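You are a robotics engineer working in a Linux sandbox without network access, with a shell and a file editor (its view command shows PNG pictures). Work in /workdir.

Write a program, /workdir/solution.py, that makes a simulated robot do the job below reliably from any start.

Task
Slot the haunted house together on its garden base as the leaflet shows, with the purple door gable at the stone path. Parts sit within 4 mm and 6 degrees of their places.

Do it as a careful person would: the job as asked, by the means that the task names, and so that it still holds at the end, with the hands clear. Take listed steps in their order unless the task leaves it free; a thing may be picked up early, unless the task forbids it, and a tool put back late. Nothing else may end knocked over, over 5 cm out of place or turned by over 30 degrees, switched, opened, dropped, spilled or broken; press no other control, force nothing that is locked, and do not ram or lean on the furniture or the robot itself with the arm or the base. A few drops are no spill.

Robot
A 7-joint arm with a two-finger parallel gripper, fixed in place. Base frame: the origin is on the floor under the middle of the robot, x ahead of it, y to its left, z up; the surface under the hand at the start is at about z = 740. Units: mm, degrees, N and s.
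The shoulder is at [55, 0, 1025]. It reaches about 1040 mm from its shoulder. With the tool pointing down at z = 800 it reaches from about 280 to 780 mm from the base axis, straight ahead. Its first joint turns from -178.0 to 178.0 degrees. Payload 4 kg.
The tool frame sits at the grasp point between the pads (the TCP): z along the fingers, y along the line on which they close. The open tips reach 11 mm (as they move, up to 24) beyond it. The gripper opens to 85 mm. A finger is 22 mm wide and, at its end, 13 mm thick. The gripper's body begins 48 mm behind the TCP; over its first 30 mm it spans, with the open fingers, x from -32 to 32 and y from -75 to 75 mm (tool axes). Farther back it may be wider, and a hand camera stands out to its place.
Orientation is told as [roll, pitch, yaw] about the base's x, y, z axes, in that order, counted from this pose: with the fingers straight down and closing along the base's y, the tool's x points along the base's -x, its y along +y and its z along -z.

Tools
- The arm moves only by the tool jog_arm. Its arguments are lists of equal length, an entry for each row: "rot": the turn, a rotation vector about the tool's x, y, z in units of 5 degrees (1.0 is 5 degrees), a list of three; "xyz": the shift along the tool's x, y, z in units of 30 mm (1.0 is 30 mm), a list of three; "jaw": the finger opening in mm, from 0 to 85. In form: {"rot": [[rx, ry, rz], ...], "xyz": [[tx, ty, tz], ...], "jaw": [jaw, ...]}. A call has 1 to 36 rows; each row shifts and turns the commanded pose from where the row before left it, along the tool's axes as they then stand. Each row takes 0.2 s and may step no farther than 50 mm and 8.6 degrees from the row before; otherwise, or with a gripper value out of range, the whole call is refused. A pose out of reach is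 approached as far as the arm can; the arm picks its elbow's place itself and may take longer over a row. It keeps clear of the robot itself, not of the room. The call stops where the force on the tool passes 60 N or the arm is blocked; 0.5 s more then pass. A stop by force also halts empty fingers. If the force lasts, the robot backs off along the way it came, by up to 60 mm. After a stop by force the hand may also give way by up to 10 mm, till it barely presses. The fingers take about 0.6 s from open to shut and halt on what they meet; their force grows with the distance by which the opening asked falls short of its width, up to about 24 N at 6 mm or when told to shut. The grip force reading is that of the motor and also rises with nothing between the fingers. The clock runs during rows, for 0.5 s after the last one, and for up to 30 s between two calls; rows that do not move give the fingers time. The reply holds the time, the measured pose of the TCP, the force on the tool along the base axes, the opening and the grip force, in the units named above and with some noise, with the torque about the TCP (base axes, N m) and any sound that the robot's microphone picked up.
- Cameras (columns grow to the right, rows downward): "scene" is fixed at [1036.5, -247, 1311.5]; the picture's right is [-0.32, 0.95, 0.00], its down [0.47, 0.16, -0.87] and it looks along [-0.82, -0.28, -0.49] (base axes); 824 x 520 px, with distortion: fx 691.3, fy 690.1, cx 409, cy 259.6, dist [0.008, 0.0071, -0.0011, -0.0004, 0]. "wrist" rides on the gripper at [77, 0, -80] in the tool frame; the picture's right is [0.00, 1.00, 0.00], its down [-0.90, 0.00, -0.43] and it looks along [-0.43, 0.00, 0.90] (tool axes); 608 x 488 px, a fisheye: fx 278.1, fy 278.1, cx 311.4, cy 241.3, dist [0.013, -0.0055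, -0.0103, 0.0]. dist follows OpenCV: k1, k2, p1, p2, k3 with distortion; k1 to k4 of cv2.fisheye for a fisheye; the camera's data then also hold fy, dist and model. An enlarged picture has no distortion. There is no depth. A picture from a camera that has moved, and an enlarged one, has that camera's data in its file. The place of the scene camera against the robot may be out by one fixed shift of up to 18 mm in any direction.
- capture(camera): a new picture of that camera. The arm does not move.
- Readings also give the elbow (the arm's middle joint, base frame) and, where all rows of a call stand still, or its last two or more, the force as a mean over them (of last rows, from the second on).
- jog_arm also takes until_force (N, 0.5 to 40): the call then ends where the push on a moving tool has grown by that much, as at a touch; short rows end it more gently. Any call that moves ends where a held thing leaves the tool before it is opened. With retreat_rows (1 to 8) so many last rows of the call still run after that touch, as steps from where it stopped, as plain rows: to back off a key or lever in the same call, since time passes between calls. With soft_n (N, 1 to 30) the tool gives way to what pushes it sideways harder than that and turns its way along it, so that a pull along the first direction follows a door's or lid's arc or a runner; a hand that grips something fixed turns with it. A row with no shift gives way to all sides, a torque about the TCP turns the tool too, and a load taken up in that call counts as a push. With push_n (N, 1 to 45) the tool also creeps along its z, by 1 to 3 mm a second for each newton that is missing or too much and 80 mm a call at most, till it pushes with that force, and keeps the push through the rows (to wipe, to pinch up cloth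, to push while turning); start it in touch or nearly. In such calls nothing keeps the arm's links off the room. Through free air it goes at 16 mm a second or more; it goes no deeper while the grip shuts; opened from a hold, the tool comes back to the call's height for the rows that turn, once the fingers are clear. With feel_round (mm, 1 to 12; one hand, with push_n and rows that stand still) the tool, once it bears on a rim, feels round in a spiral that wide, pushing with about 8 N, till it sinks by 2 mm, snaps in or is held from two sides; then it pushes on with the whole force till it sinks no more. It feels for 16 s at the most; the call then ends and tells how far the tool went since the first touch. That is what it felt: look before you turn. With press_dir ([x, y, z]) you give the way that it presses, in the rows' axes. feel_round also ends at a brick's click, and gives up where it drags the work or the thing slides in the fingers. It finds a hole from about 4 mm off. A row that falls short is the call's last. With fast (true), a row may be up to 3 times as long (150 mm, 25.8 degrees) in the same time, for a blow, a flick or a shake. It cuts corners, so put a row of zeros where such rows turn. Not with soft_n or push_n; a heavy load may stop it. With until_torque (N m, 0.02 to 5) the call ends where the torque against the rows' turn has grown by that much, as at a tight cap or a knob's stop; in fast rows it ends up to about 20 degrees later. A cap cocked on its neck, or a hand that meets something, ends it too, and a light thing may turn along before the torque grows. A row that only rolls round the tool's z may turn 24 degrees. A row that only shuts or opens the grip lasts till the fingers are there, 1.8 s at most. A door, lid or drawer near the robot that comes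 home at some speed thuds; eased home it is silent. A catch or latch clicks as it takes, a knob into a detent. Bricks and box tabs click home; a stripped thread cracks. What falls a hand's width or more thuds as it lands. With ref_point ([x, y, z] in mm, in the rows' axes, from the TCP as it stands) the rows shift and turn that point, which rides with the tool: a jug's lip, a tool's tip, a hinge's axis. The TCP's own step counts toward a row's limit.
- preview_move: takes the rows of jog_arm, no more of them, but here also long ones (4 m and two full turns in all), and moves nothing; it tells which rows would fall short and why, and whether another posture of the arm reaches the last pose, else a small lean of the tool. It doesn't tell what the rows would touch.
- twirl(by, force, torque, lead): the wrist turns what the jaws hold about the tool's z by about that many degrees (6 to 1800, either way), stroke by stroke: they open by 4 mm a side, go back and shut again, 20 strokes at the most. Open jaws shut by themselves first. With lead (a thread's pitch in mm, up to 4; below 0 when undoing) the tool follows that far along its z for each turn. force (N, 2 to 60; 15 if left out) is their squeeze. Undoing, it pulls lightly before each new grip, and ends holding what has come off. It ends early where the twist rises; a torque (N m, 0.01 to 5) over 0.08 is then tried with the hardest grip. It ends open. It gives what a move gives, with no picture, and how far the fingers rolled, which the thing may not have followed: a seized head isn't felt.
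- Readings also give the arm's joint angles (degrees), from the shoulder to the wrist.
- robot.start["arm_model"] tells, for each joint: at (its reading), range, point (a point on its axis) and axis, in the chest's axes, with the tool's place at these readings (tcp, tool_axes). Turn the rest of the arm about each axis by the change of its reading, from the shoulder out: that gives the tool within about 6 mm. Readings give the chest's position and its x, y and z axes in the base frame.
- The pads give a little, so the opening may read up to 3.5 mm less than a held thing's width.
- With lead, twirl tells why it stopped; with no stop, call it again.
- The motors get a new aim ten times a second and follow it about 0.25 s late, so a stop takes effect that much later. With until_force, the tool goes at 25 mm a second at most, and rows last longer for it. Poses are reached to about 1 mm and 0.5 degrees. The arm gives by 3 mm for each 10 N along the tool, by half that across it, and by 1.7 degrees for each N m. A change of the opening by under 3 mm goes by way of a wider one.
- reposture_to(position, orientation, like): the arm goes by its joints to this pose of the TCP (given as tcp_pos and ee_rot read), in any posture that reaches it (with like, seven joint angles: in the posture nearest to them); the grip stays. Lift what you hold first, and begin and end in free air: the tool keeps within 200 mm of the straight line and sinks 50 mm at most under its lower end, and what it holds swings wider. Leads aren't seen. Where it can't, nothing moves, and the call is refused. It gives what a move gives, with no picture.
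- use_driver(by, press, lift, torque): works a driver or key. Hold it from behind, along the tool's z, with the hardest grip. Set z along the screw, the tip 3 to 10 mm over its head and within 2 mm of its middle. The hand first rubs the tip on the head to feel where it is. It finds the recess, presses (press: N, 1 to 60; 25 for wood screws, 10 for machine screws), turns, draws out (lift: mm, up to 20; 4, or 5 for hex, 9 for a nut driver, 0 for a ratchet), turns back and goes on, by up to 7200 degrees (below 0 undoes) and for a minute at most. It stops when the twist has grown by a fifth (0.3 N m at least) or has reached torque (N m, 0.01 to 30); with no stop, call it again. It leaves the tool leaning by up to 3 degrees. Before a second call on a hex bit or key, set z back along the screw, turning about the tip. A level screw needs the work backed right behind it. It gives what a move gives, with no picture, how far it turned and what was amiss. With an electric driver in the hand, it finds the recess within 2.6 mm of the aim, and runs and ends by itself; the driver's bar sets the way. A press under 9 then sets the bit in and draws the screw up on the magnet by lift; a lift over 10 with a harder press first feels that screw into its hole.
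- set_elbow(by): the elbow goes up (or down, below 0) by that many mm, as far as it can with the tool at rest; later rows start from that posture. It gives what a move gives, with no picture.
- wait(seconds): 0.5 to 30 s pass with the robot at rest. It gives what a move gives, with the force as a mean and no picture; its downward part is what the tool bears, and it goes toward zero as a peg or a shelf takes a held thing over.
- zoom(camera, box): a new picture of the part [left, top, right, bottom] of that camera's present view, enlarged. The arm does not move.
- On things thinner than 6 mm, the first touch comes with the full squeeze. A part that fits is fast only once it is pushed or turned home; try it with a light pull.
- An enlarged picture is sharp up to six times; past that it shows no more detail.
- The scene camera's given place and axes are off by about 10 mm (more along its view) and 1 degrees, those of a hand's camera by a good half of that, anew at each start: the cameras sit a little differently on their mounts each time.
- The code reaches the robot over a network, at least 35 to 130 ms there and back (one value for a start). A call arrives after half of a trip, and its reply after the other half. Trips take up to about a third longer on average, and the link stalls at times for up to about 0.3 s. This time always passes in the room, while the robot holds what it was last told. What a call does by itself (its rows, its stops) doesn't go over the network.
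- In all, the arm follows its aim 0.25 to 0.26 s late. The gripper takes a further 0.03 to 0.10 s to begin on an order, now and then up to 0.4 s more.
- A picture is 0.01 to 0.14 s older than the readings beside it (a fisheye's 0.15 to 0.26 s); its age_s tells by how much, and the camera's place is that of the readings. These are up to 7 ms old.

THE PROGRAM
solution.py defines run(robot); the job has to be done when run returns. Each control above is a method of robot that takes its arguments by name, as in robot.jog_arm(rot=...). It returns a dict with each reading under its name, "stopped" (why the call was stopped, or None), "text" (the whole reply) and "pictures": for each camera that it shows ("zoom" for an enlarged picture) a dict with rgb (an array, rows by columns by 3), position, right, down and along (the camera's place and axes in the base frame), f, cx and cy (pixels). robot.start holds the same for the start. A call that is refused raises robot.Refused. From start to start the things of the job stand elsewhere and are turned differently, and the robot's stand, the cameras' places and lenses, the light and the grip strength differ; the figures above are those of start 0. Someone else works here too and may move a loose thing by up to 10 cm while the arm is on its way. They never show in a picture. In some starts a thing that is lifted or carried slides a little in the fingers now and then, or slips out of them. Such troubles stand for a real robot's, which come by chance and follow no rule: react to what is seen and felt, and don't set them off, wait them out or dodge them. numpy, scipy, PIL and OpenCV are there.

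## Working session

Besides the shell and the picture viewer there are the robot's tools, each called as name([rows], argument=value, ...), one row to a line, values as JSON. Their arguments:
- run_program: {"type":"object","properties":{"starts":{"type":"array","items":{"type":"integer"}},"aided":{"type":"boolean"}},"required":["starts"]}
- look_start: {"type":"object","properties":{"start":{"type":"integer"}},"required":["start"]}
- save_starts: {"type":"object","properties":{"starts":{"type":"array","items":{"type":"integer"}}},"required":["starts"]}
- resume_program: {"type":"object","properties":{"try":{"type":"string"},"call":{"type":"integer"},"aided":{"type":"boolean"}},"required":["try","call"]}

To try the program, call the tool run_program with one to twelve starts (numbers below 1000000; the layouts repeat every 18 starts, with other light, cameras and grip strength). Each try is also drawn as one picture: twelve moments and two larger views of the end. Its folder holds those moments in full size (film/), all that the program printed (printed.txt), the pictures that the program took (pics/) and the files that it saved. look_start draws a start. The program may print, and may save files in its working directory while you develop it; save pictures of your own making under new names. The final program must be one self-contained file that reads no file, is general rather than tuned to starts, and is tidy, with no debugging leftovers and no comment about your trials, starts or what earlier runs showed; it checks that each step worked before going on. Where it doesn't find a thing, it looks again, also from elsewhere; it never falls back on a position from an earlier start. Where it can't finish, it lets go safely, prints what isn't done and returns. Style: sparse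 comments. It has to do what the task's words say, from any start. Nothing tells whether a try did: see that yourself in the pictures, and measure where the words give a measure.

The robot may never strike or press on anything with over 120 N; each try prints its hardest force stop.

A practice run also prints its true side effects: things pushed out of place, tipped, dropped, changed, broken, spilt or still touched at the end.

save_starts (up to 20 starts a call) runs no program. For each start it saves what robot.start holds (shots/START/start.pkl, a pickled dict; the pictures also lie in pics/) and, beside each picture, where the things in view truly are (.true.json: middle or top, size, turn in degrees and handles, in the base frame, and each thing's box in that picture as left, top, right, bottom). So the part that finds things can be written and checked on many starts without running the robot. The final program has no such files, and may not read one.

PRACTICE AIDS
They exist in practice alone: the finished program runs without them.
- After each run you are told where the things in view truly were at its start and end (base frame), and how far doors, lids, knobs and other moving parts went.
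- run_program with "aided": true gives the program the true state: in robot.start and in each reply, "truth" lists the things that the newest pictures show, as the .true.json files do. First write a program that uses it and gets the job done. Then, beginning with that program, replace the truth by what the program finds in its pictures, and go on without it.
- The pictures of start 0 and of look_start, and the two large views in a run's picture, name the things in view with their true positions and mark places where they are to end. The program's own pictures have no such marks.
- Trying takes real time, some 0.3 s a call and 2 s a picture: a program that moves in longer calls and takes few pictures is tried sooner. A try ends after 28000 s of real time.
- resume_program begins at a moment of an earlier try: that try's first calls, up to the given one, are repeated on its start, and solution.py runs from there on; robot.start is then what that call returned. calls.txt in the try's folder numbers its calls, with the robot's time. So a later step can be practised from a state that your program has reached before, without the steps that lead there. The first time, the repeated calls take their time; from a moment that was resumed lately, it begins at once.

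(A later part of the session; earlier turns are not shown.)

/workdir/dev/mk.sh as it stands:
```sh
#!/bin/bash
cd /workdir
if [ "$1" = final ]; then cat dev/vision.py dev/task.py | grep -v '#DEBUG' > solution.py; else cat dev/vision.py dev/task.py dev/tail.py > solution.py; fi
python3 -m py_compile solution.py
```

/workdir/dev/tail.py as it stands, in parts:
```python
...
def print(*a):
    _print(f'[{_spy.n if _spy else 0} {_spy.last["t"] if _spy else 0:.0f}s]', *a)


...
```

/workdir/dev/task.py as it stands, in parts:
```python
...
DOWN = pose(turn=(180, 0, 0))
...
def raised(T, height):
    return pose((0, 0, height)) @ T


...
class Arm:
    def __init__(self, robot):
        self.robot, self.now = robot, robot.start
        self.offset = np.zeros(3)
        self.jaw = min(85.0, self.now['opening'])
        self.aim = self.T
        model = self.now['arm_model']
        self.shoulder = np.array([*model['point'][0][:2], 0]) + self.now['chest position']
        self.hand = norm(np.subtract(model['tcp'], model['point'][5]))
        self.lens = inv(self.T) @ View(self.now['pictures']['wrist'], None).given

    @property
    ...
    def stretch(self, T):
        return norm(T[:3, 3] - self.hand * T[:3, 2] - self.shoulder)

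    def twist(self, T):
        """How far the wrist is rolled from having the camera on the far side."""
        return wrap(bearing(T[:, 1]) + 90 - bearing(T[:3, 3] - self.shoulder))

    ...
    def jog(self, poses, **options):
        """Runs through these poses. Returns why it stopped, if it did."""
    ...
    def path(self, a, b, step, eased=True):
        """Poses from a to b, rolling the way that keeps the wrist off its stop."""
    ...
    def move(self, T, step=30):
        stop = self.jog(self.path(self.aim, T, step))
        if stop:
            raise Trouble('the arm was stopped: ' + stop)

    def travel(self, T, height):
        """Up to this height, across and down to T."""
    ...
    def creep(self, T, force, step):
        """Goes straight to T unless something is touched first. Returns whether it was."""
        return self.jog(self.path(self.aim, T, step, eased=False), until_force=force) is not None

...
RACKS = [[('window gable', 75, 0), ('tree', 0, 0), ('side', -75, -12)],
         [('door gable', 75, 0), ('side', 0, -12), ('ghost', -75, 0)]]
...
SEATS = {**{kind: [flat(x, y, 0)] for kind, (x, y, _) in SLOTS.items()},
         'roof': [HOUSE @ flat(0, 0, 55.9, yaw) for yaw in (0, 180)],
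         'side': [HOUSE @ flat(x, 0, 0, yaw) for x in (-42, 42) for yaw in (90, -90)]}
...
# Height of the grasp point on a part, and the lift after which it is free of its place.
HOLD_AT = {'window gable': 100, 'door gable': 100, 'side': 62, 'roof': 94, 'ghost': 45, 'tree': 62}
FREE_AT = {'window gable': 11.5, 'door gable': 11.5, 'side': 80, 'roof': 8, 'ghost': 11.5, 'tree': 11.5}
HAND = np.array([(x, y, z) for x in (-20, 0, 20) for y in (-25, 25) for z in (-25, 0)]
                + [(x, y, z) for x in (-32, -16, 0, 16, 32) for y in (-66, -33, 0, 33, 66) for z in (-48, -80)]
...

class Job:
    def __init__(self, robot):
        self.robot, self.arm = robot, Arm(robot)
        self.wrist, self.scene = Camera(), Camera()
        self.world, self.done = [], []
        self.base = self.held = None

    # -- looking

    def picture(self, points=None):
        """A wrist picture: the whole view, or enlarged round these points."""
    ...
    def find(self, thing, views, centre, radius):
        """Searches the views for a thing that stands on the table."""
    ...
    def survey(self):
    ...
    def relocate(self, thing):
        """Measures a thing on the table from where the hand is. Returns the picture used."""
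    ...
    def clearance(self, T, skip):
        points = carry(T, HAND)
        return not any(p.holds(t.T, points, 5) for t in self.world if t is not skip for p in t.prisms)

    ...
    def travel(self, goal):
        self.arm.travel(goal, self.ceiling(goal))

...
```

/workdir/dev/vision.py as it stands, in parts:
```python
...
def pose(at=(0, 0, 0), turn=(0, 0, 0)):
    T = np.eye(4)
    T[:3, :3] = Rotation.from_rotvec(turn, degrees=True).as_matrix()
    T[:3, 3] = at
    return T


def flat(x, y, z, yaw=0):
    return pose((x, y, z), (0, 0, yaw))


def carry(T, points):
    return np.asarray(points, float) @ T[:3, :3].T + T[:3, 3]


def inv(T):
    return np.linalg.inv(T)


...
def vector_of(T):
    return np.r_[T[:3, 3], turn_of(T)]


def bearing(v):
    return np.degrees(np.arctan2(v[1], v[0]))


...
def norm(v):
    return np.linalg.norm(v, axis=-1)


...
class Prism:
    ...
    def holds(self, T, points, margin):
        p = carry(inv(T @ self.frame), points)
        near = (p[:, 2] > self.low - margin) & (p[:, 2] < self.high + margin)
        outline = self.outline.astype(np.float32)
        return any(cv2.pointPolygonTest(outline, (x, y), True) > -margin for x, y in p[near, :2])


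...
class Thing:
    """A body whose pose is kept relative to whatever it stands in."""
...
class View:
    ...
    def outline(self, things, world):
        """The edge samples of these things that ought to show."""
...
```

run_program(starts=[7], aided=true)

```text
start 7: the program ran to its end; ended at 96 s after 59 calls; force stops 0; side effects: none; picture: runs/008_start7/film.png
truly, at the start (base frame, mm): garden base middle [315.0, -518.0, 748.0], turned -5.0 degrees; door gable middle [541.0, -521.0, 811.0], turned 178.0 degrees; window gable middle [124.0, -526.0, 811.0], turned -174.0 degrees; bare tree middle [116.0, -451.0, 796.0], turned -174.0 degrees; ghost middle [546.0, -371.0, 778.0], turned 178.0 degrees; house side middle [543.0, -446.0, 779.0], turned 178.0 degrees; house side middle [107.0, -377.0, 779.0], turned -174.0 degrees; house roof middle [343.0, -332.0, 789.0], turned -154.0 degrees; slotted block middle [116.0, -451.0, 748.0], turned -174.0 degrees; leaflet middle [334.0, -748.0, 873.0], turned 175.0 degrees; slotted block middle [543.0, -446.0, 748.0], turned 178.0 degrees
truly, at the end (base frame, mm): garden base middle [314.0, -517.0, 748.0], turned -5.0 degrees; door gable middle [284.0, -534.0, 811.0], turned -5.0 degrees; window gable middle [291.0, -458.0, 811.0], turned -5.0 degrees; bare tree middle [116.0, -450.0, 796.0], turned -174.0 degrees; ghost middle [546.0, -372.0, 778.0], turned 178.0 degrees; house side middle [543.0, -447.0, 779.0], turned 178.0 degrees; house side middle [108.0, -375.0, 779.0], turned -174.0 degrees; house roof middle [343.0, -332.0, 789.0], turned -154.0 degrees; leaflet middle [334.0, -748.0, 873.0], turned 175.0 degrees; slotted block middle [116.0, -450.0, 748.0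], turned -174.0 degrees; slotted block middle [543.0, -447.0, 748.0], turned 178.0 degrees; ball of twine middle [625.0, -636.0, 776.0], turned -168.0 degrees
 0.47 0.85 [ 116.2 -451.2  755.6   -0.    -0.  -173.9]
[12 15s] find rack 0.39 0.87 [ 544.4 -446.6  755.6    0.     0.   178.1]
[12 15s] find roof 0.61 0.89 [ 344.4 -331.6  739.6   -0.    -0.  -154.2]
[12 15s] plan window gable cost 7 grasp [  0.   0. 100.   0.   0.   0.] stretch 548 534 twist -91 58
[16 30s]   relocate rack 0.93 [0.03 0.02 0.   0.   0.   0.02] [-0.37 -0.55  0.    0.    0.   -0.01]
[16 30s]   part 0.98 [0.06 0.09 0.   0.05 0.   0.06] [-0.05 75.05  0.    0.08 -0.    0.  ]
[21 37s]   grip 4.0 25.8 [-0.32 -0.19 -0.16  0.02 -0.2   0.22]
[22 37s]   hold 0.90 [0.05 0.09 0.3  0.03 0.06 0.08] [-0.04 -0.27  0.84  0.2  -0.01 -0.12]
[27 50s]   relocate base 0.95 [0.04 0.04 0.   0.   0.   0.03] [ 0.12 -0.02  0.    0.    0.   -0.02]
[28 50s]   hold 0.94 [0.06 0.09 0.31 0.03 0.07 0.08] [-0.27  0.04 -1.01 -0.16 -0.16  0.01]
[32 54s]   entry [-0.47  0.    2.94  1.  ] [-0.27 -0.16  0.24]
[33 57s]   down True [-1.63  0.99 -0.26  0.03 -0.06  0.24] [-0.1, -0.9, 0.1] stopped in row 12: the force on the tool changed by as much as was asked; the commanded pose now lies on the row's line, as far along as the tool got
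[37 61s]   relocate base 0.99 [0.04 0.03 0.   0.   0.   0.03] [-0.86  0.63  0.    0.    0.    0.26]
[37 61s]   check 0.99 [0.17 0.12 0.32 0.07 0.13 0.07] [-0.13  0.18  0.07  0.11  0.03 -0.04]
[37 61s] plan door gable cost 16 grasp [  0.   0. 100.  13.  -0. 180.] stretch 694 617 twist 45 -118
[40 66s]   relocate rack 0.84 [0.04 0.03 0.   0.   0.   0.03] [ 0.14 -0.41  0.    0.    0.    0.09]
[40 66s]   part 0.94 [0.07 0.12 0.   0.07 0.   0.06] [ 0.03 74.97  0.   -0.07  0.   -0.01]
[44 72s]   grip 3.9 26.3 [-0.39  0.41  0.39 -0.31 -0.1   0.31]
[45 72s]   hold 0.97 [0.09 0.09 0.34 0.04 0.09 0.09] [-0.27 -0.07 -0.15 -0.23  0.13  0.03]
[50 85s]   relocate base 0.91 [0.05 0.07 0.   0.   0.   0.06] [-0.07  0.91  0.    0.    0.    0.11]
[51 85s]   hold 0.86 [0.12 0.09 0.46 0.04 0.1  0.09] [ 0.31  0.63  0.32  0.12 -0.85 -0.21]
[54 89s]   entry [-0.41  0.49  3.88  1.  ] [-0.02 -0.02 -0.21]
[55 92s]   down True [ 0.31  0.73  0.47 -0.02 -0.22 -0.21] [-0.3, -0.5, 0.5] stopped in row 12: the force on the tool changed by as much as was asked; the commanded pose now lies on the row's line, as far along as the tool got
[59 96s]   relocate base 0.96 [0.03 0.03 0.   0.   0.   0.03] [-0.33  0.58  0.    0.    0.   -0.14]
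[59 96s]   check 0.97 [0.15 0.12 0.23 0.07 0.1  0.06] [-0.09 -0.19  0.29 -0.11  0.06 -0.05]
[59 96s] Not done: no way to handle the side
real 140 cpu 10
```

View /workdir/runs/008_start7/film.png

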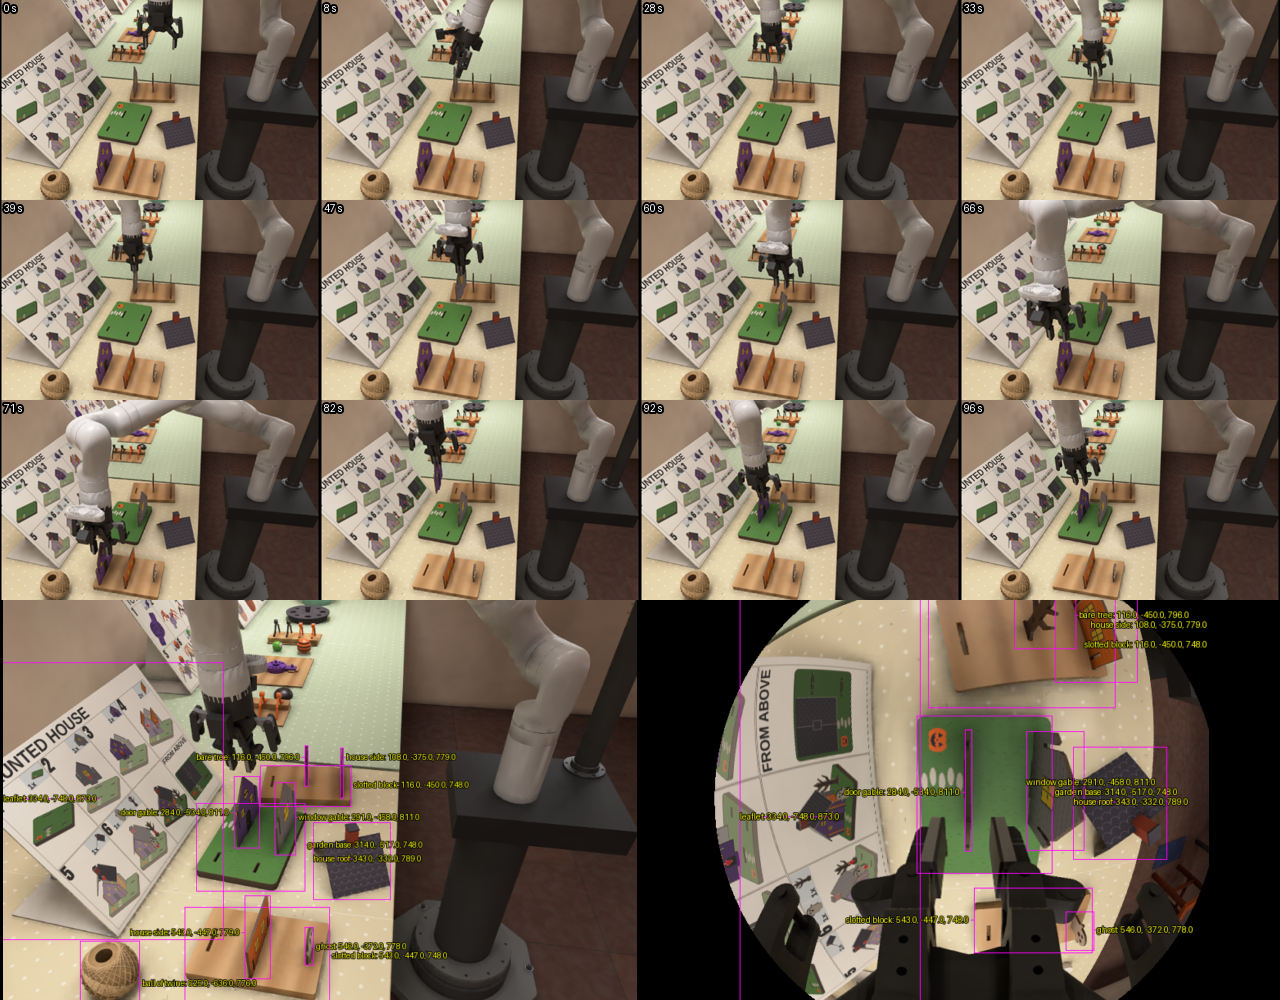

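```bash
cd /workdir && cat runs/008_start7/printed.txt | head -5; ls shots/3 shots/3/pics; python3 -c "
import json
d=json.load(open('shots/3/pics/000_scene.true.json'))
print(json.dumps(d)[:3000])
import pickle
s=pickle.load(open('shots/3/start.pkl','rb'))
print(s['arm_model'])
L=pickle.load(open('runs/008_start7/log.pkl','rb'))
print(L[32]['text'])
print(L[26]['truth'])
"
```

```text
[12 15s] calib 0.98 [0.18 0.16 0.19 0.   0.   0.14] [ 315.37 -518.24  755.56    0.      0.     -5.43] [ 0.07  6.42  4.86 -0.04 -0.17  0.21] [ 0.99  0.09 -0.18] [0.06 0.02 0.02]
[12 15s] find rack 0.47 0.85 [ 116.2 -451.2  755.6   -0.    -0.  -173.9]
[12 15s] find rack 0.39 0.87 [ 544.4 -446.6  755.6    0.     0.   178.1]
[12 15s] find roof 0.61 0.89 [ 344.4 -331.6  739.6   -0.    -0.  -154.2]
[12 15s] plan window gable cost 7 grasp [  0.   0. 100.   0.   0.   0.] stretch 548 534 twist -91 58
shots/3:
pics
start.pkl

shots/3/pics:
000_scene.json
000_scene.png
000_scene.true.json
000_wrist.json
000_wrist.png
000_wrist.true.json
{"time_s": 0.0, "things": [{"name": "garden base", "centre": [368.0, -567.0, 748.0], "size": [200.0, 150.0, 16.0], "yaw": -178.0, "tilt": 0, "foot_top_z": [740.0, 756.0], "box": [238, 296, 360, 419]}, {"name": "door gable", "centre": [568.0, -529.0, 811.0], "size": [110.0, 4.0, 134.0], "yaw": -179.0, "tilt": 0, "foot_top_z": [744.0, 878.0], "box": [321, 391, 338, 510]}, {"name": "window gable", "centre": [156.0, -523.0, 811.0], "size": [110.0, 4.0, 134.0], "yaw": 179.0, "tilt": 0, "foot_top_z": [744.0, 878.0], "box": [312, 189, 323, 276]}, {"name": "bare tree", "centre": [157.0, -448.0, 796.0], "size": [52.0, 4.0, 104.0], "yaw": 179.0, "tilt": 0, "foot_top_z": [744.0, 848.0], "box": [362, 202, 369, 256]}, {"name": "ghost", "centre": [565.0, -379.0, 778.0], "size": [46.0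, 4.0, 67.0], "yaw": -179.0, "tilt": 0, "foot_top_z": [744.0, 811.0], "box": [457, 410, 470, 460]}, {"name": "house side", "centre": [566.0, -454.0, 779.0], "size": [102.0, 4.0, 70.0], "yaw": -179.0, "tilt": 0, "foot_top_z": [744.0, 814.0], "box": [389, 388, 407, 497]}, {"name": "house side", "centre": [158.0, -373.0, 779.0], "size": [102.0, 4.0, 70.0], "yaw": 179.0, "tilt": 0, "foot_top_z": [744.0, 814.0], "box": [406, 201, 418, 266]}, {"name": "house roof", "centre": [404.0, -391.0, 789.0], "size": [126.0, 104.0, 97.0], "yaw": -26.0, "tilt": 0, "foot_top_z": [740.0, 837.0], "box": [377, 299, 475, 401]}, {"name": "slotted block", "centre": [157.0, -448.0, 748.0], "size": [122.0, 190.0, 16.0], "yaw": 179.0, "tilt": 0, "foot_top_z": [740.0, 756.0], "box": [307, 227, 430, 287]}, {"name": "slotted block", "centre": [566.0, -454.0, 748.0], "size": [122.0, 190.0, 16.0], "yaw": -179.0, "tilt": 0, "foot_top_z": [740.0, 756.0], "box": [311, 405, 493, 521]}]}
{'at': [-38.43, 14.98, 6.63, 89.37, -1.77, 75.74, -134.73], 'range': [[-175.0, 175.0], [-126.0, 126.0], [-175.0, 175.0], [2.0, 145.0], [-175.0, 175.0], [-117.0, 117.0], [-175.0, 175.0]], 'point': [[60.0, 0.0, -128.4], [56.7, -4.2, 0.0], [95.3, -43.0, 203.2], [142.4, -72.3, 406.3], [289.0, -211.3, 354.8], [361.4, -284.1, 328.7], [361.6, -284.0, 161.3]], 'axis': [[0.0, 0.0, 1.0], [0.6215, 0.7834, 0.0], [-0.2024, 0.1606, -0.966], [0.7048, 0.7088, -0.0298], [-0.6821, 0.6886, 0.2461], [0.7105, 0.7037, 0.0001], [-0.0002, 0.0001, 1.0]], 'slides': [False, False, False, False, False, False, False], 'tcp': [361.6, -284.0, 19.2], 'tool_axes': [[-1.0, 0.0, -0.0002], [0.0, 1.0, -0.0001], [0.0002, -0.0001, -1.0]]}
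t: 57.0
tcp_pos: [290.6, -458.6, 855.8]
ee_rot: [0.0, -0.3, 174.9]
contact_force: [-0.1, -0.9, 0.1]
ft_torque: [0.0, -0.02, 0.0]
opening: 4.0
gripper_force: 26.1
joint angles: [-83.9, 44.1, -35.7, 87.2, 28.8, 58.2, 35.3]
elbow: [85.5, -291.6, 1329.6]
joints allow a turn about the tool's z of: [280.0, -160.0]
chest position: [-0.0, 0.0, 1024.9]
chest axes: [[1.0, 0.0, 0.0], [0.0, 1.0, 0.0], [0.0, 0.0, 1.0]]
stopped in row 12: the force on the tool changed by as much as was asked; the commanded pose now lies on the row's line, as far along as the tool got
[{'name': 'garden base', 'centre': [315.0, -518.0, 748.0], 'size': [200.0, 150.0, 16.0], 'yaw': -5.0, 'tilt': 0, 'foot_top_z': [740.0, 756.0]}, {'name': 'door gable', 'centre': [541.0, -521.0, 811.0], 'size': [110.0, 4.0, 134.0], 'yaw': 178.0, 'tilt': 0, 'foot_top_z': [744.0, 878.0]}, {'name': 'window gable', 'centre': [292.0, -460.0, 835.0], 'size': [110.0, 4.0, 134.0], 'yaw': -5.0, 'tilt': 0, 'foot_top_z': [768.0, 902.0]}, {'name': 'bare tree', 'centre': [116.0, -450.0, 796.0], 'size': [52.0, 4.0, 104.0], 'yaw': -174.0, 'tilt': 0, 'foot_top_z': [744.0, 848.0]}, {'name': 'ghost', 'centre': [546.0, -371.0, 778.0], 'size': [46.0, 4.0, 67.0], 'yaw': 178.0, 'tilt': 0, 'foot_top_z': [744.0, 811.0]}, {'name': 'house side', 'centre': [543.0, -446.0, 779.0], 'size': [102.0, 4.0, 70.0], 'yaw': 178.0, 'tilt': 0, 'foot_top_z': [744.0, 814.0]}, {'name': 'house side', 'centre': [108.0, -375.0, 779.0], 'size': [102.0, 4.0, 70.0], 'yaw': -174.0, 'tilt': 0, 'foot_top_z': [744.0, 814.0]}, {'name': 'house roof', 'centre': [343.0, -332.0, 789.0], 'size': [126.0, 104.0, 97.0], 'yaw': -154.0, 'tilt': 0, 'foot_top_z': [740.0, 837.0]}, {'name': 'slotted block', 'centre': [116.0, -450.0, 748.0], 'size': [122.0, 190.0, 16.0], 'yaw': -174.0, 'tilt':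 0, 'foot_top_z': [740.0, 756.0]}, {'name': 'slotted block', 'centre': [543.0, -446.0, 748.0], 'size': [122.0, 190.0, 16.0], 'yaw': 178.0, 'tilt': 0, 'foot_top_z': [740.0, 756.0]}, {'name': 'leaflet', 'centre': [334.0, -748.0, 873.0], 'size': [420.0, 193.0, 265.0], 'yaw': 175.0, 'tilt': 0, 'foot_top_z': [740.0, 1005.0]}, {'name': 'ball of twine', 'centre': [625.0, -636.0, 776.0], 'size': [74.0, 74.0, 72.0], 'yaw': -168.0, 'tilt': 0, 'foot_top_z': [740.0, 812.0]}]
```

```bash
cd /workdir && cat > dev/off.py <<'E'
import sys, json, pickle, glob, types
import numpy as np
np.set_printoptions(suppress=True, linewidth=200)
src=open('/workdir/dev/vision.py').read()+open('/workdir/dev/task.py').read()
exec(src)
def truth(s):
    out=[]
    for f in glob.glob(f'/workdir/shots/{s}/pics/*.true.json'):
        for t in json.load(open(f))['things']:
            if not any(o['name']==t['name'] and o['centre']==t['centre'] for o in out): out.append(t)
    return out
def make(s):
    st=pickle.load(open(f'/workdir/shots/{s}/start.pkl','rb'))
    job=Job(types.SimpleNamespace(start=st))
    tr=truth(s); by=lambda n:[t for t in tr if t['name']==n]
    b=by('garden base')[0]
    job.base=Thing('base',flat(*b['centre'][:2],756,b['yaw'])); job.world.append(job.base)
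    for load,names in zip(RACKS,[('window gable','bare tree'),('door gable','ghost')]):
        T=None
        for n,k in zip(names,(load[0],[l for l in load if l[0] in('tree','ghost')][0])):
            if by(n): t=by(n)[0]; T=flat(*t['centre'][:2],756,t['yaw'])@flat(0,-k[1],0)
        if T is None: print('no rack',s,names); continue
        rack=Thing('rack',T); job.world+=[rack]+[Thing(kind,flat(0,y,z),rack) for kind,y,z in load]
    r=by('house roof')[0]
    job.world.append(Thing('roof',flat(*r['centre'][:2],740,r['yaw'])))
    return job,tr
E
cat > dev/t4.py <<'E'
from off import *
for s in range(18):
    job,tr=make(s)
    print(s,'base',vector_of(job.base.T).round()[[0,1,5]],[ (t['name'][:7],t['centre'][:2],t['yaw']) for t in tr if t['name'] in('leaflet','ball of twine','house roof','slotted block')], {t['name'] for t in tr}-{'garden base','door gable','window gable','bare tree','ghost','house side','house roof','slotted block','leaflet','ball of twine'})
    arm=job.arm
    row=[]
    for p in job.world:
        if p.kind in HOLD_AT:
            g=flat(0,0,HOLD_AT[p.kind])@DOWN
            row.append(f"{p.kind[:4]} {arm.stretch(raised(p.T@g,10)):.0f}")
    print('    take',row)
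    print('    give',[f"{k[:4]} {arm.stretch(raised(job.base.T@s_@flat(0,0,HOLD_AT[k])@DOWN,10)):.0f}" for k in SEATS for s_ in SEATS[k][::2]])
E
cd dev && python3 t4.py
```

```text
0 base [ 325. -487.  175.] [('house r', [334.0, -332.0], 178.0), ('slotted', [115.0, -558.0], 170.0)] {'short leg', 'long leg', 'leg block'}
    take ['wind 651', 'tree 572', 'side 499', 'door 753', 'side 673', 'ghos 602', 'roof 449']
    give ['wind 635', 'door 574', 'ghos 491', 'tree 558', 'roof 618', 'side 620', 'side 573']
1 base [ 378. -553.   79.] [('house r', [289.0, -323.0], -9.0), ('slotted', [185.0, -542.0], 164.0)] {'short leg', 'long leg', 'leg block'}
    take ['wind 641', 'tree 567', 'side 502', 'door 757', 'side 698', 'ghos 650', 'roof 416']
    give ['wind 643', 'door 689', 'ghos 636', 'tree 578', 'roof 678', 'side 691', 'side 626']
2 base [ 276. -571.    5.] [('house r', [220.0, -356.0], 117.0), ('slotted', [59.0, -587.0], -176.0)] set()
    take ['wind 679', 'tree 598', 'side 522', 'door 680', 'side 629', 'ghos 594', 'roof 411']
    give ['wind 569', 'door 641', 'ghos 681', 'tree 615', 'roof 619', 'side 588', 'side 608']
3 base [ 368. -567. -178.] [('house r', [404.0, -391.0], -26.0), ('slotted', [157.0, -448.0], 179.0), ('slotted', [566.0, -454.0], -179.0)] set()
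    take ['wind 553', 'tree 472', 'side 399', 'door 748', 'side 687', 'ghos 639', 'roof 536']
    give ['wind 724', 'door 658', 'ghos 584', 'tree 656', 'roof 703', 'side 704', 'side 665']
4 base [ 219. -609. -172.] [('house r', [237.0, -435.0], 18.0), ('slotted', [431.0, -523.0], -172.0), ('slotted', [18.0, -639.0], 177.0)] {'tea light'}
    take ['wind 731', 'tree 650', 'side 574', 'door 725', 'side 650', 'ghos 584', 'roof 487']
    give ['wind 705', 'door 632', 'ghos 585', 'tree 665', 'roof 681', 'side 668', 'side 656']
5 base [ 221. -617. -175.] [('house r', [174.0, -435.0], -119.0), ('slotted', [445.0, -576.0], 160.0)] set()
    take ['wind 690', 'tree 610', 'side 535', 'door 755', 'side 701', 'ghos 659', 'roof 468']
    give ['wind 714', 'door 641', 'ghos 590', 'tree 669', 'roof 690', 'side 680', 'side 663']
6 base [ 601. -369. -132.] [('house r', [486.0, -218.0], 120.0), ('slotted', [694.0, -180.0], -132.0)] set()
    take ['wind 721', 'tree 641', 'side 566', 'door 743', 'side 667', 'ghos 601', 'roof 496']
    give ['wind 730', 'door 657', 'ghos 609', 'tree 688', 'roof 706', 'side 695', 'side 680']
7 base [ 315. -518.   -5.] [('house r', [343.0, -332.0], -154.0), ('slotted', [116.0, -451.0], -174.0), ('leaflet', [334.0, -748.0], 175.0), ('slotted', [543.0, -446.0], 178.0)] set()
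    take ['wind 550', 'tree 468', 'side 393', 'door 725', 'side 665', 'ghos 619', 'roof 455']
    give ['wind 537', 'door 600', 'ghos 657', 'tree 602', 'roof 583', 'side 540', 'side 581']
8 base [ 310. -620.  169.] [('house r', [315.0, -414.0], 170.0), ('slotted', [109.0, -529.0], 179.0), ('slotted', [505.0, -509.0], 176.0)] set()
    take ['wind 624', 'tree 543', 'side 468', 'door 745', 'side 683', 'ghos 632', 'roof 503']
    give ['wind 746', 'door 685', 'ghos 604', 'tree 670', 'roof 727', 'side 732', 'side 686']
9 base [ 574. -363. -133.] [('house r', [441.0, -245.0], -67.0), ('slotted', [685.0, -156.0], -154.0)] {'tea light'}
    take ['wind 684', 'tree 604', 'side 529', 'door 710', 'side 651', 'ghos 605', 'roof 471']
    give ['wind 705', 'door 632', 'ghos 584', 'tree 663', 'roof 682', 'side 669', 'side 655']
10 base [ 189. -659.  -91.] [('house r', [209.0, -436.0], 11.0), ('slotted', [411.0, -550.0], 151.0)] set()
    take ['wind 639', 'tree 558', 'side 483', 'door 707', 'side 660', 'ghos 627', 'roof 478']
    give ['wind 676', 'door 658', 'ghos 729', 'tree 753', 'roof 679', 'side 618', 'side 698']
11 base [ 318. -609. -169.] [('house r', [517.0, -359.0], -6.0), ('slotted', [118.0, -482.0], -173.0)] {'short leg', 'long leg', 'leg block'}
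    take ['wind 580', 'tree 498', 'side 423', 'door 773', 'side 706', 'ghos 651', 'roof 595']
    give ['wind 738', 'door 666', 'ghos 611', 'tree 690', 'roof 714', 'side 706', 'side 686']
12 base [ 314. -562. -178.] [('house r', [286.0, -397.0], -170.0), ('slotted', [539.0, -498.0], -160.0)] {'tea light'}
    take ['wind 598', 'tree 517', 'side 443', 'door 775', 'side 698', 'ghos 630', 'roof 474']
    give ['wind 696', 'door 628', 'ghos 559', 'tree 633', 'roof 675', 'side 672', 'side 638']
13 base [ 224. -608.  174.] [('house r', [199.0, -409.0], -82.0), ('slotted', [11.0, -509.0], 177.0)] set()
    take ['wind 605', 'tree 524', 'side 448', 'door 704', 'side 638', 'ghos 583', 'roof 451']
    give ['wind 708', 'door 640', 'ghos 573', 'tree 647', 'roof 687', 'side 684', 'side 652']
14 base [ 321. -604.   97.] [('house r', [364.0, -399.0], -74.0), ('slotted', [120.0, -543.0], 179.0)] {'short leg', 'long leg', 'leg block'}
    take ['wind 639', 'tree 558', 'side 483', 'door 754', 'side 698', 'ghos 655', 'roof 518']
    give ['wind 689', 'door 707', 'ghos 624', 'tree 595', 'roof 709', 'side 730', 'side 649']
15 base [ 262. -656. -168.] [('house r', [242.0, -446.0], -19.0), ('slotted', [53.0, -557.0], 178.0)] set()
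    take ['wind 650', 'tree 568', 'side 493', 'door 802', 'side 723', 'ghos 653', 'roof 499']
    give ['wind 760', 'door 686', 'ghos 643', 'tree 723', 'roof 735', 'side 723', 'side 712']
16 base [ 266. -669. -170.] [('house r', [296.0, -475.0], -164.0), ('slotted', [52.0, -612.0], 180.0), ('slotted', [485.0, -555.0], 159.0)] set()
    take ['wind 704', 'tree 622', 'side 547', 'door 756', 'side 706', 'ghos 669', 'roof 546']
    give ['wind 774', 'door 701', 'ghos 654', 'tree 734', 'roof 749', 'side 738', 'side 725']
17 base [ 204. -652.  174.] [('house r', [243.0, -455.0], -157.0), ('slotted', [14.0, -600.0], -176.0), ('slotted', [432.0, -560.0], 161.0)] set()
    take ['wind 693', 'tree 612', 'side 537', 'door 737', 'side 681', 'ghos 638', 'roof 507']
    give ['wind 745', 'door 675', 'ghos 612', 'tree 688', 'roof 722', 'side 718', 'side 690']
```

```bash
cd /workdir && python3 - <<'E'
s=open('dev/task.py').read()
old=s[s.index("HAND = np.array("):s.index("class Job:")]
new='''# Fingers, knuckles, palm and camera as boxes: x, y and z ranges in the tool's frame.
HAND = np.vstack([np.stack(np.meshgrid(*(np.linspace(a, b, 2 + (b - a) // 10) for a, b in box)), -1).reshape(-1, 3)
                  for box in [((-11, 11), (-28, 28), (-20, 20)), ((-20, 20), (-62, 62), (-60, -20)),
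                              ((-32, 32), (-40, 40), (-80, -48)), ((35, 95), (-45, 45), (-95, -70))]])


'''
s=s.replace(old,new)
s=s.replace("p.holds(t.T, points, 5)","p.holds(t.T, points, 2.5)")
s=s.replace("'side': 62, 'roof'","'side': 66, 'roof'")
s=s.replace("""                self.aim = self.T
                return self.now['stopped']
""","""                self.aim = self.T
                if 'until_force' in options:
                    line = np.linspace(chain[0][:3, 3], chain[-1][:3, 3], 500)
                    self.aim[:3] = np.c_[chain[-1][:3, :3], line[norm(line - self.aim[:3, 3]).argmin()]]
                return self.now['stopped']
""")
open('dev/task.py','w').write(s)
s=open('dev/vision.py').read()
s=s.replace("""        near = (p[:, 2] > self.low - margin) & (p[:, 2] < self.high + margin)
""","""        low, high = np.r_[self.outline.min(0), self.low], np.r_[self.outline.max(0), self.high]
        near = ((p > low - margin) & (p < high + margin)).all(1)
""")
open('dev/vision.py','w').write(s)
E
dev/mk.sh
```

```text
(no output)
```

run_program(starts=[7], aided=true)

```text
start 7: the program ran to its end; ended at 281 s after 166 calls; force stops 0; side effects: none; picture: runs/009_start7/film.png
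truly, at the start (base frame, mm): garden base middle [315.0, -518.0, 748.0], turned -5.0 degrees; door gable middle [541.0, -521.0, 811.0], turned 178.0 degrees; window gable middle [124.0, -526.0, 811.0], turned -174.0 degrees; bare tree middle [116.0, -451.0, 796.0], turned -174.0 degrees; ghost middle [546.0, -371.0, 778.0], turned 178.0 degrees; house side middle [543.0, -446.0, 779.0], turned 178.0 degrees; house side middle [107.0, -377.0, 779.0], turned -174.0 degrees; house roof middle [343.0, -332.0, 789.0], turned -154.0 degrees; slotted block middle [116.0, -451.0, 748.0], turned -174.0 degrees; leaflet middle [334.0, -748.0, 873.0], turned 175.0 degrees; slotted block middle [543.0, -446.0, 748.0], turned 178.0 degrees
truly, at the end (base frame, mm): garden base middle [313.0, -517.0, 748.0], turned -5.0 degrees; door gable middle [284.0, -535.0, 811.0], turned -5.0 degrees; window gable middle [290.0, -459.0, 811.0], turned -5.0 degrees; bare tree middle [383.0, -494.0, 796.0], turned -5.0 degrees; ghost middle [369.0, -571.0, 778.0], turned -5.0 degrees; house side middle [245.0, -493.0, 791.0], turned 85.0 degrees; house side middle [329.0, -500.0, 791.0], turned 85.0 degrees; house roof middle [287.0, -498.0, 860.0], turned 175.0 degrees; slotted block middle [116.0, -451.0, 748.0], turned -174.0 degrees; slotted block middle [543.0, -445.0, 748.0], turned 178.0 degrees; leaflet middle [334.0, -748.0, 873.0], turned 175.0 degrees
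.3  0.   0.24] [  0.06 -74.8    0.     0.2   -0.    -0.4 ]
[122 211s]   grip 4.1 26.3 [ 0.08 -0.02  0.05  0.19 -0.1   0.04]
[123 211s]   hold 0.69 [0.15 0.08 0.44 0.07 0.36 0.18] [-1.7  -0.13  0.5  -0.    2.89  0.04]
[128 224s]   relocate base 0.62 [0.08 0.09 0.   0.   0.   0.09] [-0.21 -0.42  0.    0.    0.   -0.13]
[129 224s]   hold 0.58 [0.21 0.08 0.56 0.07 0.11 0.21] [ 1.64  0.16  0.05 -0.06 -2.7   0.04]
[131 227s]   entry [0.58 0.12 3.46 1.  ] [ 0.04 -0.01  0.07]
[132 229s]   down True [ 0.34 -0.51 11.76  0.04 -0.01  0.07] [0.5, 0.3, 0.6] stopped in row 6: the force on the tool changed by as much as was asked; the commanded pose now lies on the row's line, as far along as the tool got
[135 231s]   relocate base 0.68 [0.08 0.11 0.   0.   0.   0.1 ] [0.24 0.14 0.   0.   0.   0.11]
[136 231s]   hold 0.65 [0.17 0.06 0.52 0.05 0.12 0.17] [-0.13 -0.21 -0.2   0.03  0.05  0.1 ]
[139 234s]   entry [ 0.61 -0.4   2.96  1.  ] [0.07 0.04 0.06]
[140 238s]   down True [0.23 0.56 0.06 0.07 0.04 0.06] [-0.8, 0.2, 1.1] stopped in row 12: the force on the tool changed by as much as was asked; the commanded pose now lies on the row's line, as far along as the tool got
[144 241s]   relocate base 0.78 [0.04 0.09 0.   0.   0.   0.07] [0.04 0.28 0.   0.   0.   0.03]
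[144 241s]   check 0.53 [0.56 0.89 0.97 0.96 0.78 0.97] [-0.12 -0.01 -0.03  0.06  0.01 -0.01]
[144 241s] plan tree cost 7 grasp [ 0.  0. 62.  0.  0.  0.] stretch 465 600 twist -91 52
[147 248s]   relocate rack 0.83 [0.06 0.04 0.   0.   0.   0.06] [ 0.33  0.49  0.    0.    0.   -0.16]
[147 248s]   part 0.76 [0.09 0.23 0.   0.17 0.   0.24] [-0.27 -0.12  0.   -0.09  0.   -0.04]
[149 252s]   grip 4.1 26.9 [-0.31 -0.28 -2.06 -0.01  0.   -0.25]
[150 252s]   hold 0.69 [0.1  0.07 0.24 0.05 0.09 0.14] [ 1.24 -0.11  0.49  0.14 -0.68  0.22]
[155 265s]   relocate base 0.80 [0.05 0.09 0.   0.   0.   0.07] [-0.07  0.36  0.    0.    0.   -0.18]
[156 265s]   hold 0.79 [0.1  0.04 0.2  0.03 0.07 0.11] [-0.51  0.3   0.61 -0.09  0.45 -0.02]
[159 269s]   entry [0.3  0.55 4.09 1.  ] [ 0.15 -0.13  0.25]
[160 272s]   down True [-0.62  0.44  0.99  0.15 -0.13  0.35] [-0.2, 0.9, 0.5] stopped in row 12: the force on the tool changed by as much as was asked; the commanded pose now lies on the row's line, as far along as the tool got
[164 276s]   relocate base 0.85 [0.05 0.08 0.   0.   0.   0.06] [-0.72  0.41  0.    0.    0.    0.19]
[164 276s]   check 0.92 [0.32 0.31 0.81 0.23 0.24 0.37] [ 0.55  0.07  0.19  0.05 -0.49 -0.07]
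real 414 cpu 18
```

```bash
cd /workdir && cut -c1-170 runs/009_start7/printed.txt
```

```text
[12 15s] calib 0.98 [0.18 0.16 0.19 0.   0.   0.15] [ 315.68 -517.91  755.22    0.      0.     -5.16] [-0.88  6.61  5.2   0.02 -0.05 -0.06] [ 0.76  0.1  -0.82] [0.06 0.02
[12 15s] find rack 0.47 0.82 [ 116.  -451.8  755.2   -0.    -0.  -173.6]
[12 15s] find rack 0.39 0.87 [ 544.3 -445.1  755.2    0.     0.   178.5]
[12 15s] find roof 0.60 0.86 [ 343.7 -330.9  739.2    0.     0.    25.9]
[12 15s] plan window gable cost 7 grasp [  0.   0. 100.   0.   0.   0.] stretch 548 534 twist -91 58
[16 31s]   relocate rack 0.92 [0.03 0.02 0.   0.   0.   0.02] [-0.21 -0.49  0.    0.    0.   -0.02]
[16 31s]   part 0.94 [0.06 0.09 0.   0.05 0.   0.05] [-0.08 75.06  0.    0.11 -0.   -0.01]
[20 38s]   grip 3.8 25.7 [ 0.05  0.17 -0.16 -0.21 -0.2  -0.19]
[21 38s]   hold 0.86 [0.19 0.09 0.71 0.03 0.22 0.08] [-0.06  0.32 -0.98  0.18 -0.1   0.1 ]
[26 50s]   relocate base 0.93 [0.04 0.04 0.   0.   0.   0.03] [ 0.05  0.35  0.    0.    0.   -0.01]
[27 50s]   hold 0.98 [0.06 0.09 0.3  0.03 0.07 0.09] [ 0.14 -0.02  0.99 -0.14 -0.1   0.  ]
[31 54s]   entry [-0.33 -0.73  3.52  1.  ] [-0.25 -0.1   0.27]
[32 58s]   down True [-0.48  0.22 -0.28 -0.35 -0.2   0.17] [0.3, 0.2, -0.6] stopped in row 12: the force on the tool changed by as much as was asked; the commanded pose n
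[36 62s]   relocate base 0.97 [0.05 0.03 0.   0.   0.   0.03] [-0.59  0.57  0.    0.    0.    0.16]
[36 62s]   check 0.98 [0.17 0.12 0.32 0.07 0.13 0.07] [-0.16  0.15  0.32  0.07  0.01 -0.02]
[36 62s] plan door gable cost 16 grasp [  0.   0. 100.  13.  -0. 180.] stretch 694 617 twist 46 -118
[39 66s]   relocate rack 0.91 [0.03 0.02 0.   0.   0.   0.03] [0.14 0.48 0.   0.   0.   0.06]
[39 66s]   part 0.97 [0.07 0.12 0.   0.08 0.   0.06] [ 0.05 75.02  0.   -0.02 -0.   -0.01]
[43 73s]   grip 4.0 25.8 [-0.95 -0.18 -0.2  -0.23 -0.    0.12]
[44 73s]   hold 0.93 [0.1  0.1  0.58 0.04 0.09 0.1 ] [-0.18 -0.    0.55 -0.06  0.18  0.13]
[49 86s]   relocate base 0.93 [0.05 0.05 0.   0.   0.   0.05] [-0.07 -0.59  0.    0.    0.    0.02]
[50 86s]   hold 0.86 [0.13 0.09 0.65 0.04 0.09 0.09] [ 0.32 -0.08 -0.33  0.01 -0.38  0.03]
[53 90s]   entry [-0.11  0.55  3.82  1.  ] [-0.04  0.2   0.15]
[54 93s]   down True [-1.16  0.07  0.32  0.15 -0.    0.02] [0.7, 0.7, -1.0] stopped in row 12: the force on the tool changed by as much as was asked; the commanded pose n
[58 97s]   relocate base 0.95 [0.03 0.03 0.   0.   0.   0.03] [-0.98  0.09  0.    0.    0.   -0.07]
[58 97s]   check 0.97 [0.15 0.12 0.23 0.07 0.11 0.06] [-0.29 -0.13  0.34 -0.08  0.1   0.03]
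[58 97s] plan side cost 3 grasp [  0.   0.  66.   0.   0. 180.] stretch 665 538 twist 41 -26
[62 108s]   relocate rack 0.78 [0.05 0.03 0.   0.   0.   0.04] [ 0.06  0.14  0.    0.    0.   -0.13]
[62 108s]   part 0.80 [0.16 0.22 0.   0.19 0.   0.07] [  0.24  -0.07 -12.    -0.08  -0.    -0.04]
[64 112s]   grip 4.0 26.1 [-0.53 -0.41 -0.16 -0.18 -0.1  -0.03]
[65 112s]   hold 1.00 [0.21 0.13 0.56 0.03 0.22 0.13] [-0.07 -0.03  0.85  0.06 -0.13  0.07]
[69 121s]   relocate base 0.98 [0.04 0.02 0.   0.   0.   0.03] [0.29 0.18 0.   0.   0.   0.01]
[70 121s]   hold 1.00 [0.06 0.12 0.38 0.02 0.06 0.13] [-0.13  0.02 -0.85 -0.07  0.15  0.07]
[71 123s]   entry [-0.19  0.04 70.49  1.  ] [-0.02 -0.08 -0.01]
[73 131s]   down True [ 0.71 -0.07 -0.11 -0.02 -0.08 -0.01] [-0.2, 0.4, 1.1] stopped in row 13: the force on the tool changed by as much as was asked; the commanded pose 
[77 134s]   relocate base 0.93 [0.05 0.05 0.   0.   0.   0.05] [ 0.46  0.16  0.    0.    0.   -0.24]
[77 134s]   check 0.96 [0.45 0.3  0.63 0.25 0.36 0.16] [ 0.12  0.01  0.02 -0.05  0.19  0.02]
[77 134s] plan side cost 6 grasp [  0.   0.  66.   0.   0. 180.] stretch 391 579 twist 89 -34
[80 142s]   relocate rack 0.89 [0.03 0.03 0.   0.   0.   0.04] [-0.56 -1.03  0.    0.    0.    0.24]
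[80 142s]   part 0.93 [0.08 0.15 0.   0.13 0.   0.05] [  0.13 -75.04 -12.    -0.03  -0.    -0.01]
[82 146s]   grip 4.1 25.7 [-0.    0.49 -1.26  0.07  0.1   0.14]
[83 146s]   hold 1.00 [0.28 0.13 0.6  0.04 0.27 0.14] [-0.97  0.08 -0.1  -0.08  0.11  0.05]
[87 155s]   relocate base 0.91 [0.03 0.03 0.   0.   0.   0.03] [-0.15 -0.34  0.    0.    0.    0.07]
[88 155s]   hold 1.00 [0.06 0.12 0.38 0.02 0.05 0.13] [ 0.1  -0.16 -0.04  0.   -0.05  0.09]
[89 157s]   entry [ 0.08 -0.35 72.86  1.  ] [ 0.02 -0.15 -0.14]
[91 165s]   down True [ 1.    0.05  0.16  0.02 -0.05 -0.14] [0.3, 0.3, -0.1] stopped in row 13: the force on the tool changed by as much as was asked; the commanded pose 
[95 169s]   relocate base 0.82 [0.03 0.03 0.   0.   0.   0.04] [0.19 0.24 0.   0.   0.   0.14]
[95 169s]   check 0.95 [0.28 0.18 0.42 0.15 0.22 0.09] [ 0.53 -0.02 -0.09 -0.04  0.23 -0.4 ]
[95 169s] plan roof cost 7 grasp [ 0.  0. 94.  0.  0.  0.] stretch 452 579 twist 75 60
[98 177s]   relocate roof 0.97 [0.03 0.03 0.   0.   0.   0.05] [-0.24 -0.46  0.    0.    0.   -0.09]
[102 182s]   grip 19.6 30.0 [ 0.59  0.67 -0.86 -0.1   0.   -0.05]
[103 182s]   hold 0.97 [0.03 0.06 0.19 0.05 0.1  0.06] [-0.05  0.27 -0.52  0.1  -0.55  0.02]
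[107 190s]   relocate base 1.00 [0.04 0.07 0.   0.   0.   0.06] [-0.49  0.19  0.    0.    0.   -0.04]
[108 190s]   hold 1.00 [0.04 0.06 0.18 0.06 0.1  0.07] [0.07 0.38 0.35 0.11 0.08 0.02]
[110 192s]   entry [-0.13 -0.53  0.04  1.  ] [0.01 0.13 0.16]
[111 195s]   down True [ 0.15 -1.53  0.24  0.01  0.03  0.16] [0.7, 0.4, 0.1] stopped in row 10: the force on the tool changed by as much as was asked; the commanded pose 
[115 198s]   relocate base 0.69 [0.04 0.04 0.   0.   0.   0.06] [-0.03 -1.18  0.    0.    0.    0.14]
[115 198s]   check 0.92 [0.06 0.08 0.12 0.07 0.06 0.08] [-0.    0.   -0.34  0.02 -0.12 -0.06]
[115 198s] plan ghost cost 16 grasp [  0.   0.  45.  13.  -0. 180.] stretch 583 679 twist 36 -123
[118 205s]   relocate rack 0.75 [0.05 0.04 0.   0.   0.   0.04] [-0.12 -1.27  0.    0.    0.    0.1 ]
[118 205s]   part 0.60 [0.09 0.26 0.   0.3  0.   0.24] [  0.06 -74.8    0.     0.2   -0.    -0.4 ]
[122 211s]   grip 4.1 26.3 [ 0.08 -0.02  0.05  0.19 -0.1   0.04]
[123 211s]   hold 0.69 [0.15 0.08 0.44 0.07 0.36 0.18] [-1.7  -0.13  0.5  -0.    2.89  0.04]
[128 224s]   relocate base 0.62 [0.08 0.09 0.   0.   0.   0.09] [-0.21 -0.42  0.    0.    0.   -0.13]
[129 224s]   hold 0.58 [0.21 0.08 0.56 0.07 0.11 0.21] [ 1.64  0.16  0.05 -0.06 -2.7   0.04]
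[131 227s]   entry [0.58 0.12 3.46 1.  ] [ 0.04 -0.01  0.07]
[132 229s]   down True [ 0.34 -0.51 11.76  0.04 -0.01  0.07] [0.5, 0.3, 0.6] stopped in row 6: the force on the tool changed by as much as was asked; the commanded pose n
[135 231s]   relocate base 0.68 [0.08 0.11 0.   0.   0.   0.1 ] [0.24 0.14 0.   0.   0.   0.11]
[136 231s]   hold 0.65 [0.17 0.06 0.52 0.05 0.12 0.17] [-0.13 -0.21 -0.2   0.03  0.05  0.1 ]
[139 234s]   entry [ 0.61 -0.4   2.96  1.  ] [0.07 0.04 0.06]
[140 238s]   down True [0.23 0.56 0.06 0.07 0.04 0.06] [-0.8, 0.2, 1.1] stopped in row 12: the force on the tool changed by as much as was asked; the commanded pose now l
[144 241s]   relocate base 0.78 [0.04 0.09 0.   0.   0.   0.07] [0.04 0.28 0.   0.   0.   0.03]
[144 241s]   check 0.53 [0.56 0.89 0.97 0.96 0.78 0.97] [-0.12 -0.01 -0.03  0.06  0.01 -0.01]
[144 241s] plan tree cost 7 grasp [ 0.  0. 62.  0.  0.  0.] stretch 465 600 twist -91 52
[147 248s]   relocate rack 0.83 [0.06 0.04 0.   0.   0.   0.06] [ 0.33  0.49  0.    0.    0.   -0.16]
[147 248s]   part 0.76 [0.09 0.23 0.   0.17 0.   0.24] [-0.27 -0.12  0.   -0.09  0.   -0.04]
[149 252s]   grip 4.1 26.9 [-0.31 -0.28 -2.06 -0.01  0.   -0.25]
[150 252s]   hold 0.69 [0.1  0.07 0.24 0.05 0.09 0.14] [ 1.24 -0.11  0.49  0.14 -0.68  0.22]
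[155 265s]   relocate base 0.80 [0.05 0.09 0.   0.   0.   0.07] [-0.07  0.36  0.    0.    0.   -0.18]
[156 265s]   hold 0.79 [0.1  0.04 0.2  0.03 0.07 0.11] [-0.51  0.3   0.61 -0.09  0.45 -0.02]
[159 269s]   entry [0.3  0.55 4.09 1.  ] [ 0.15 -0.13  0.25]
[160 272s]   down True [-0.62  0.44  0.99  0.15 -0.13  0.35] [-0.2, 0.9, 0.5] stopped in row 12: the force on the tool changed by as much as was asked; the commanded pose
[164 276s]   relocate base 0.85 [0.05 0.08 0.   0.   0.   0.06] [-0.72  0.41  0.    0.    0.    0.19]
[164 276s]   check 0.92 [0.32 0.31 0.81 0.23 0.24 0.37] [ 0.55  0.07  0.19  0.05 -0.49 -0.07]
real 414 cpu 18
```

View /workdir/runs/009_start7/film.png

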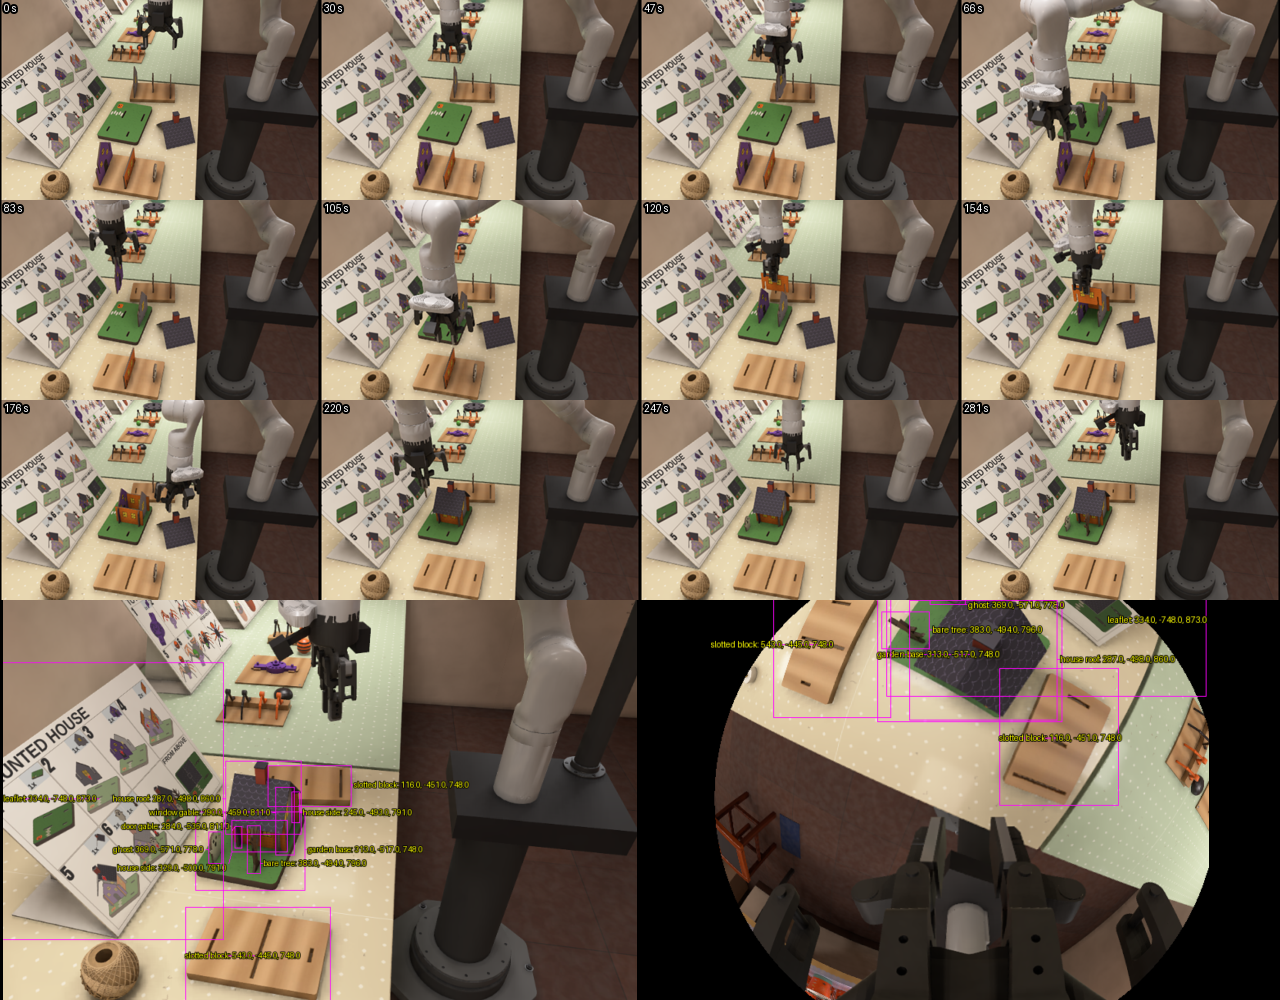

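```bash
cd /workdir && cat > dev/exp_drag.py <<'E'

def _build(self):
    self.survey()
    arm, base = self.arm, self.base
    for thing, spot, jaw, push, sign in ((base, (0, 10), 0, 5, 1), (base, (0, 10), 60, 10, 1), (self.world[5], (0, -37), 0, 6, 1)):
        at = carry(thing.T, (*spot, 0))
        ray = bearing(at - arm.shoulder)
        arm.jaw = jaw
        tip = 25 - 13 * (jaw / 85) ** 2
        T = flat(*at, ray) @ DOWN @ pose(turn=(0, 10, 0)) @ pose((0, 0, -tip))
        if thing is not base:
            T = thing.T @ flat(*spot, 0, 0) @ DOWN @ pose((0, 0, -tip))
            if abs(arm.twist(T)) > 90:
                T = T @ flat(0, 0, 0, 180)
        print('stretch', arm.stretch(T))
        self.travel(raised(T, 90))
        arm.jog([arm.aim])
        self.relocate(thing)
        arm.move(raised(T, 12))
        print(arm.creep(raised(T, -5), 3, 2), arm.T[2, 3] - T[2, 3])
        goal = pose(carry(flat(0, 0, 0, ray), (-20, 0, 0))) @ arm.aim
        print(arm.jog([arm.aim] * 5 + arm.path(arm.aim, goal, 2, eased=False), push_n=push))
        print(arm.now['text'])
        arm.aim = arm.T
        arm.move(raised(arm.aim, 90))
        arm.jog([arm.aim])
        before = thing.T
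        self.find(thing, [self.picture()], before[:2, 3], 100)
        print('moved', vector_of(inv(before) @ thing.T).round(1))

Job.build = _build
E
cat dev/vision.py dev/task.py dev/exp_drag.py dev/tail.py > solution.py
```

```text
(no output)
```

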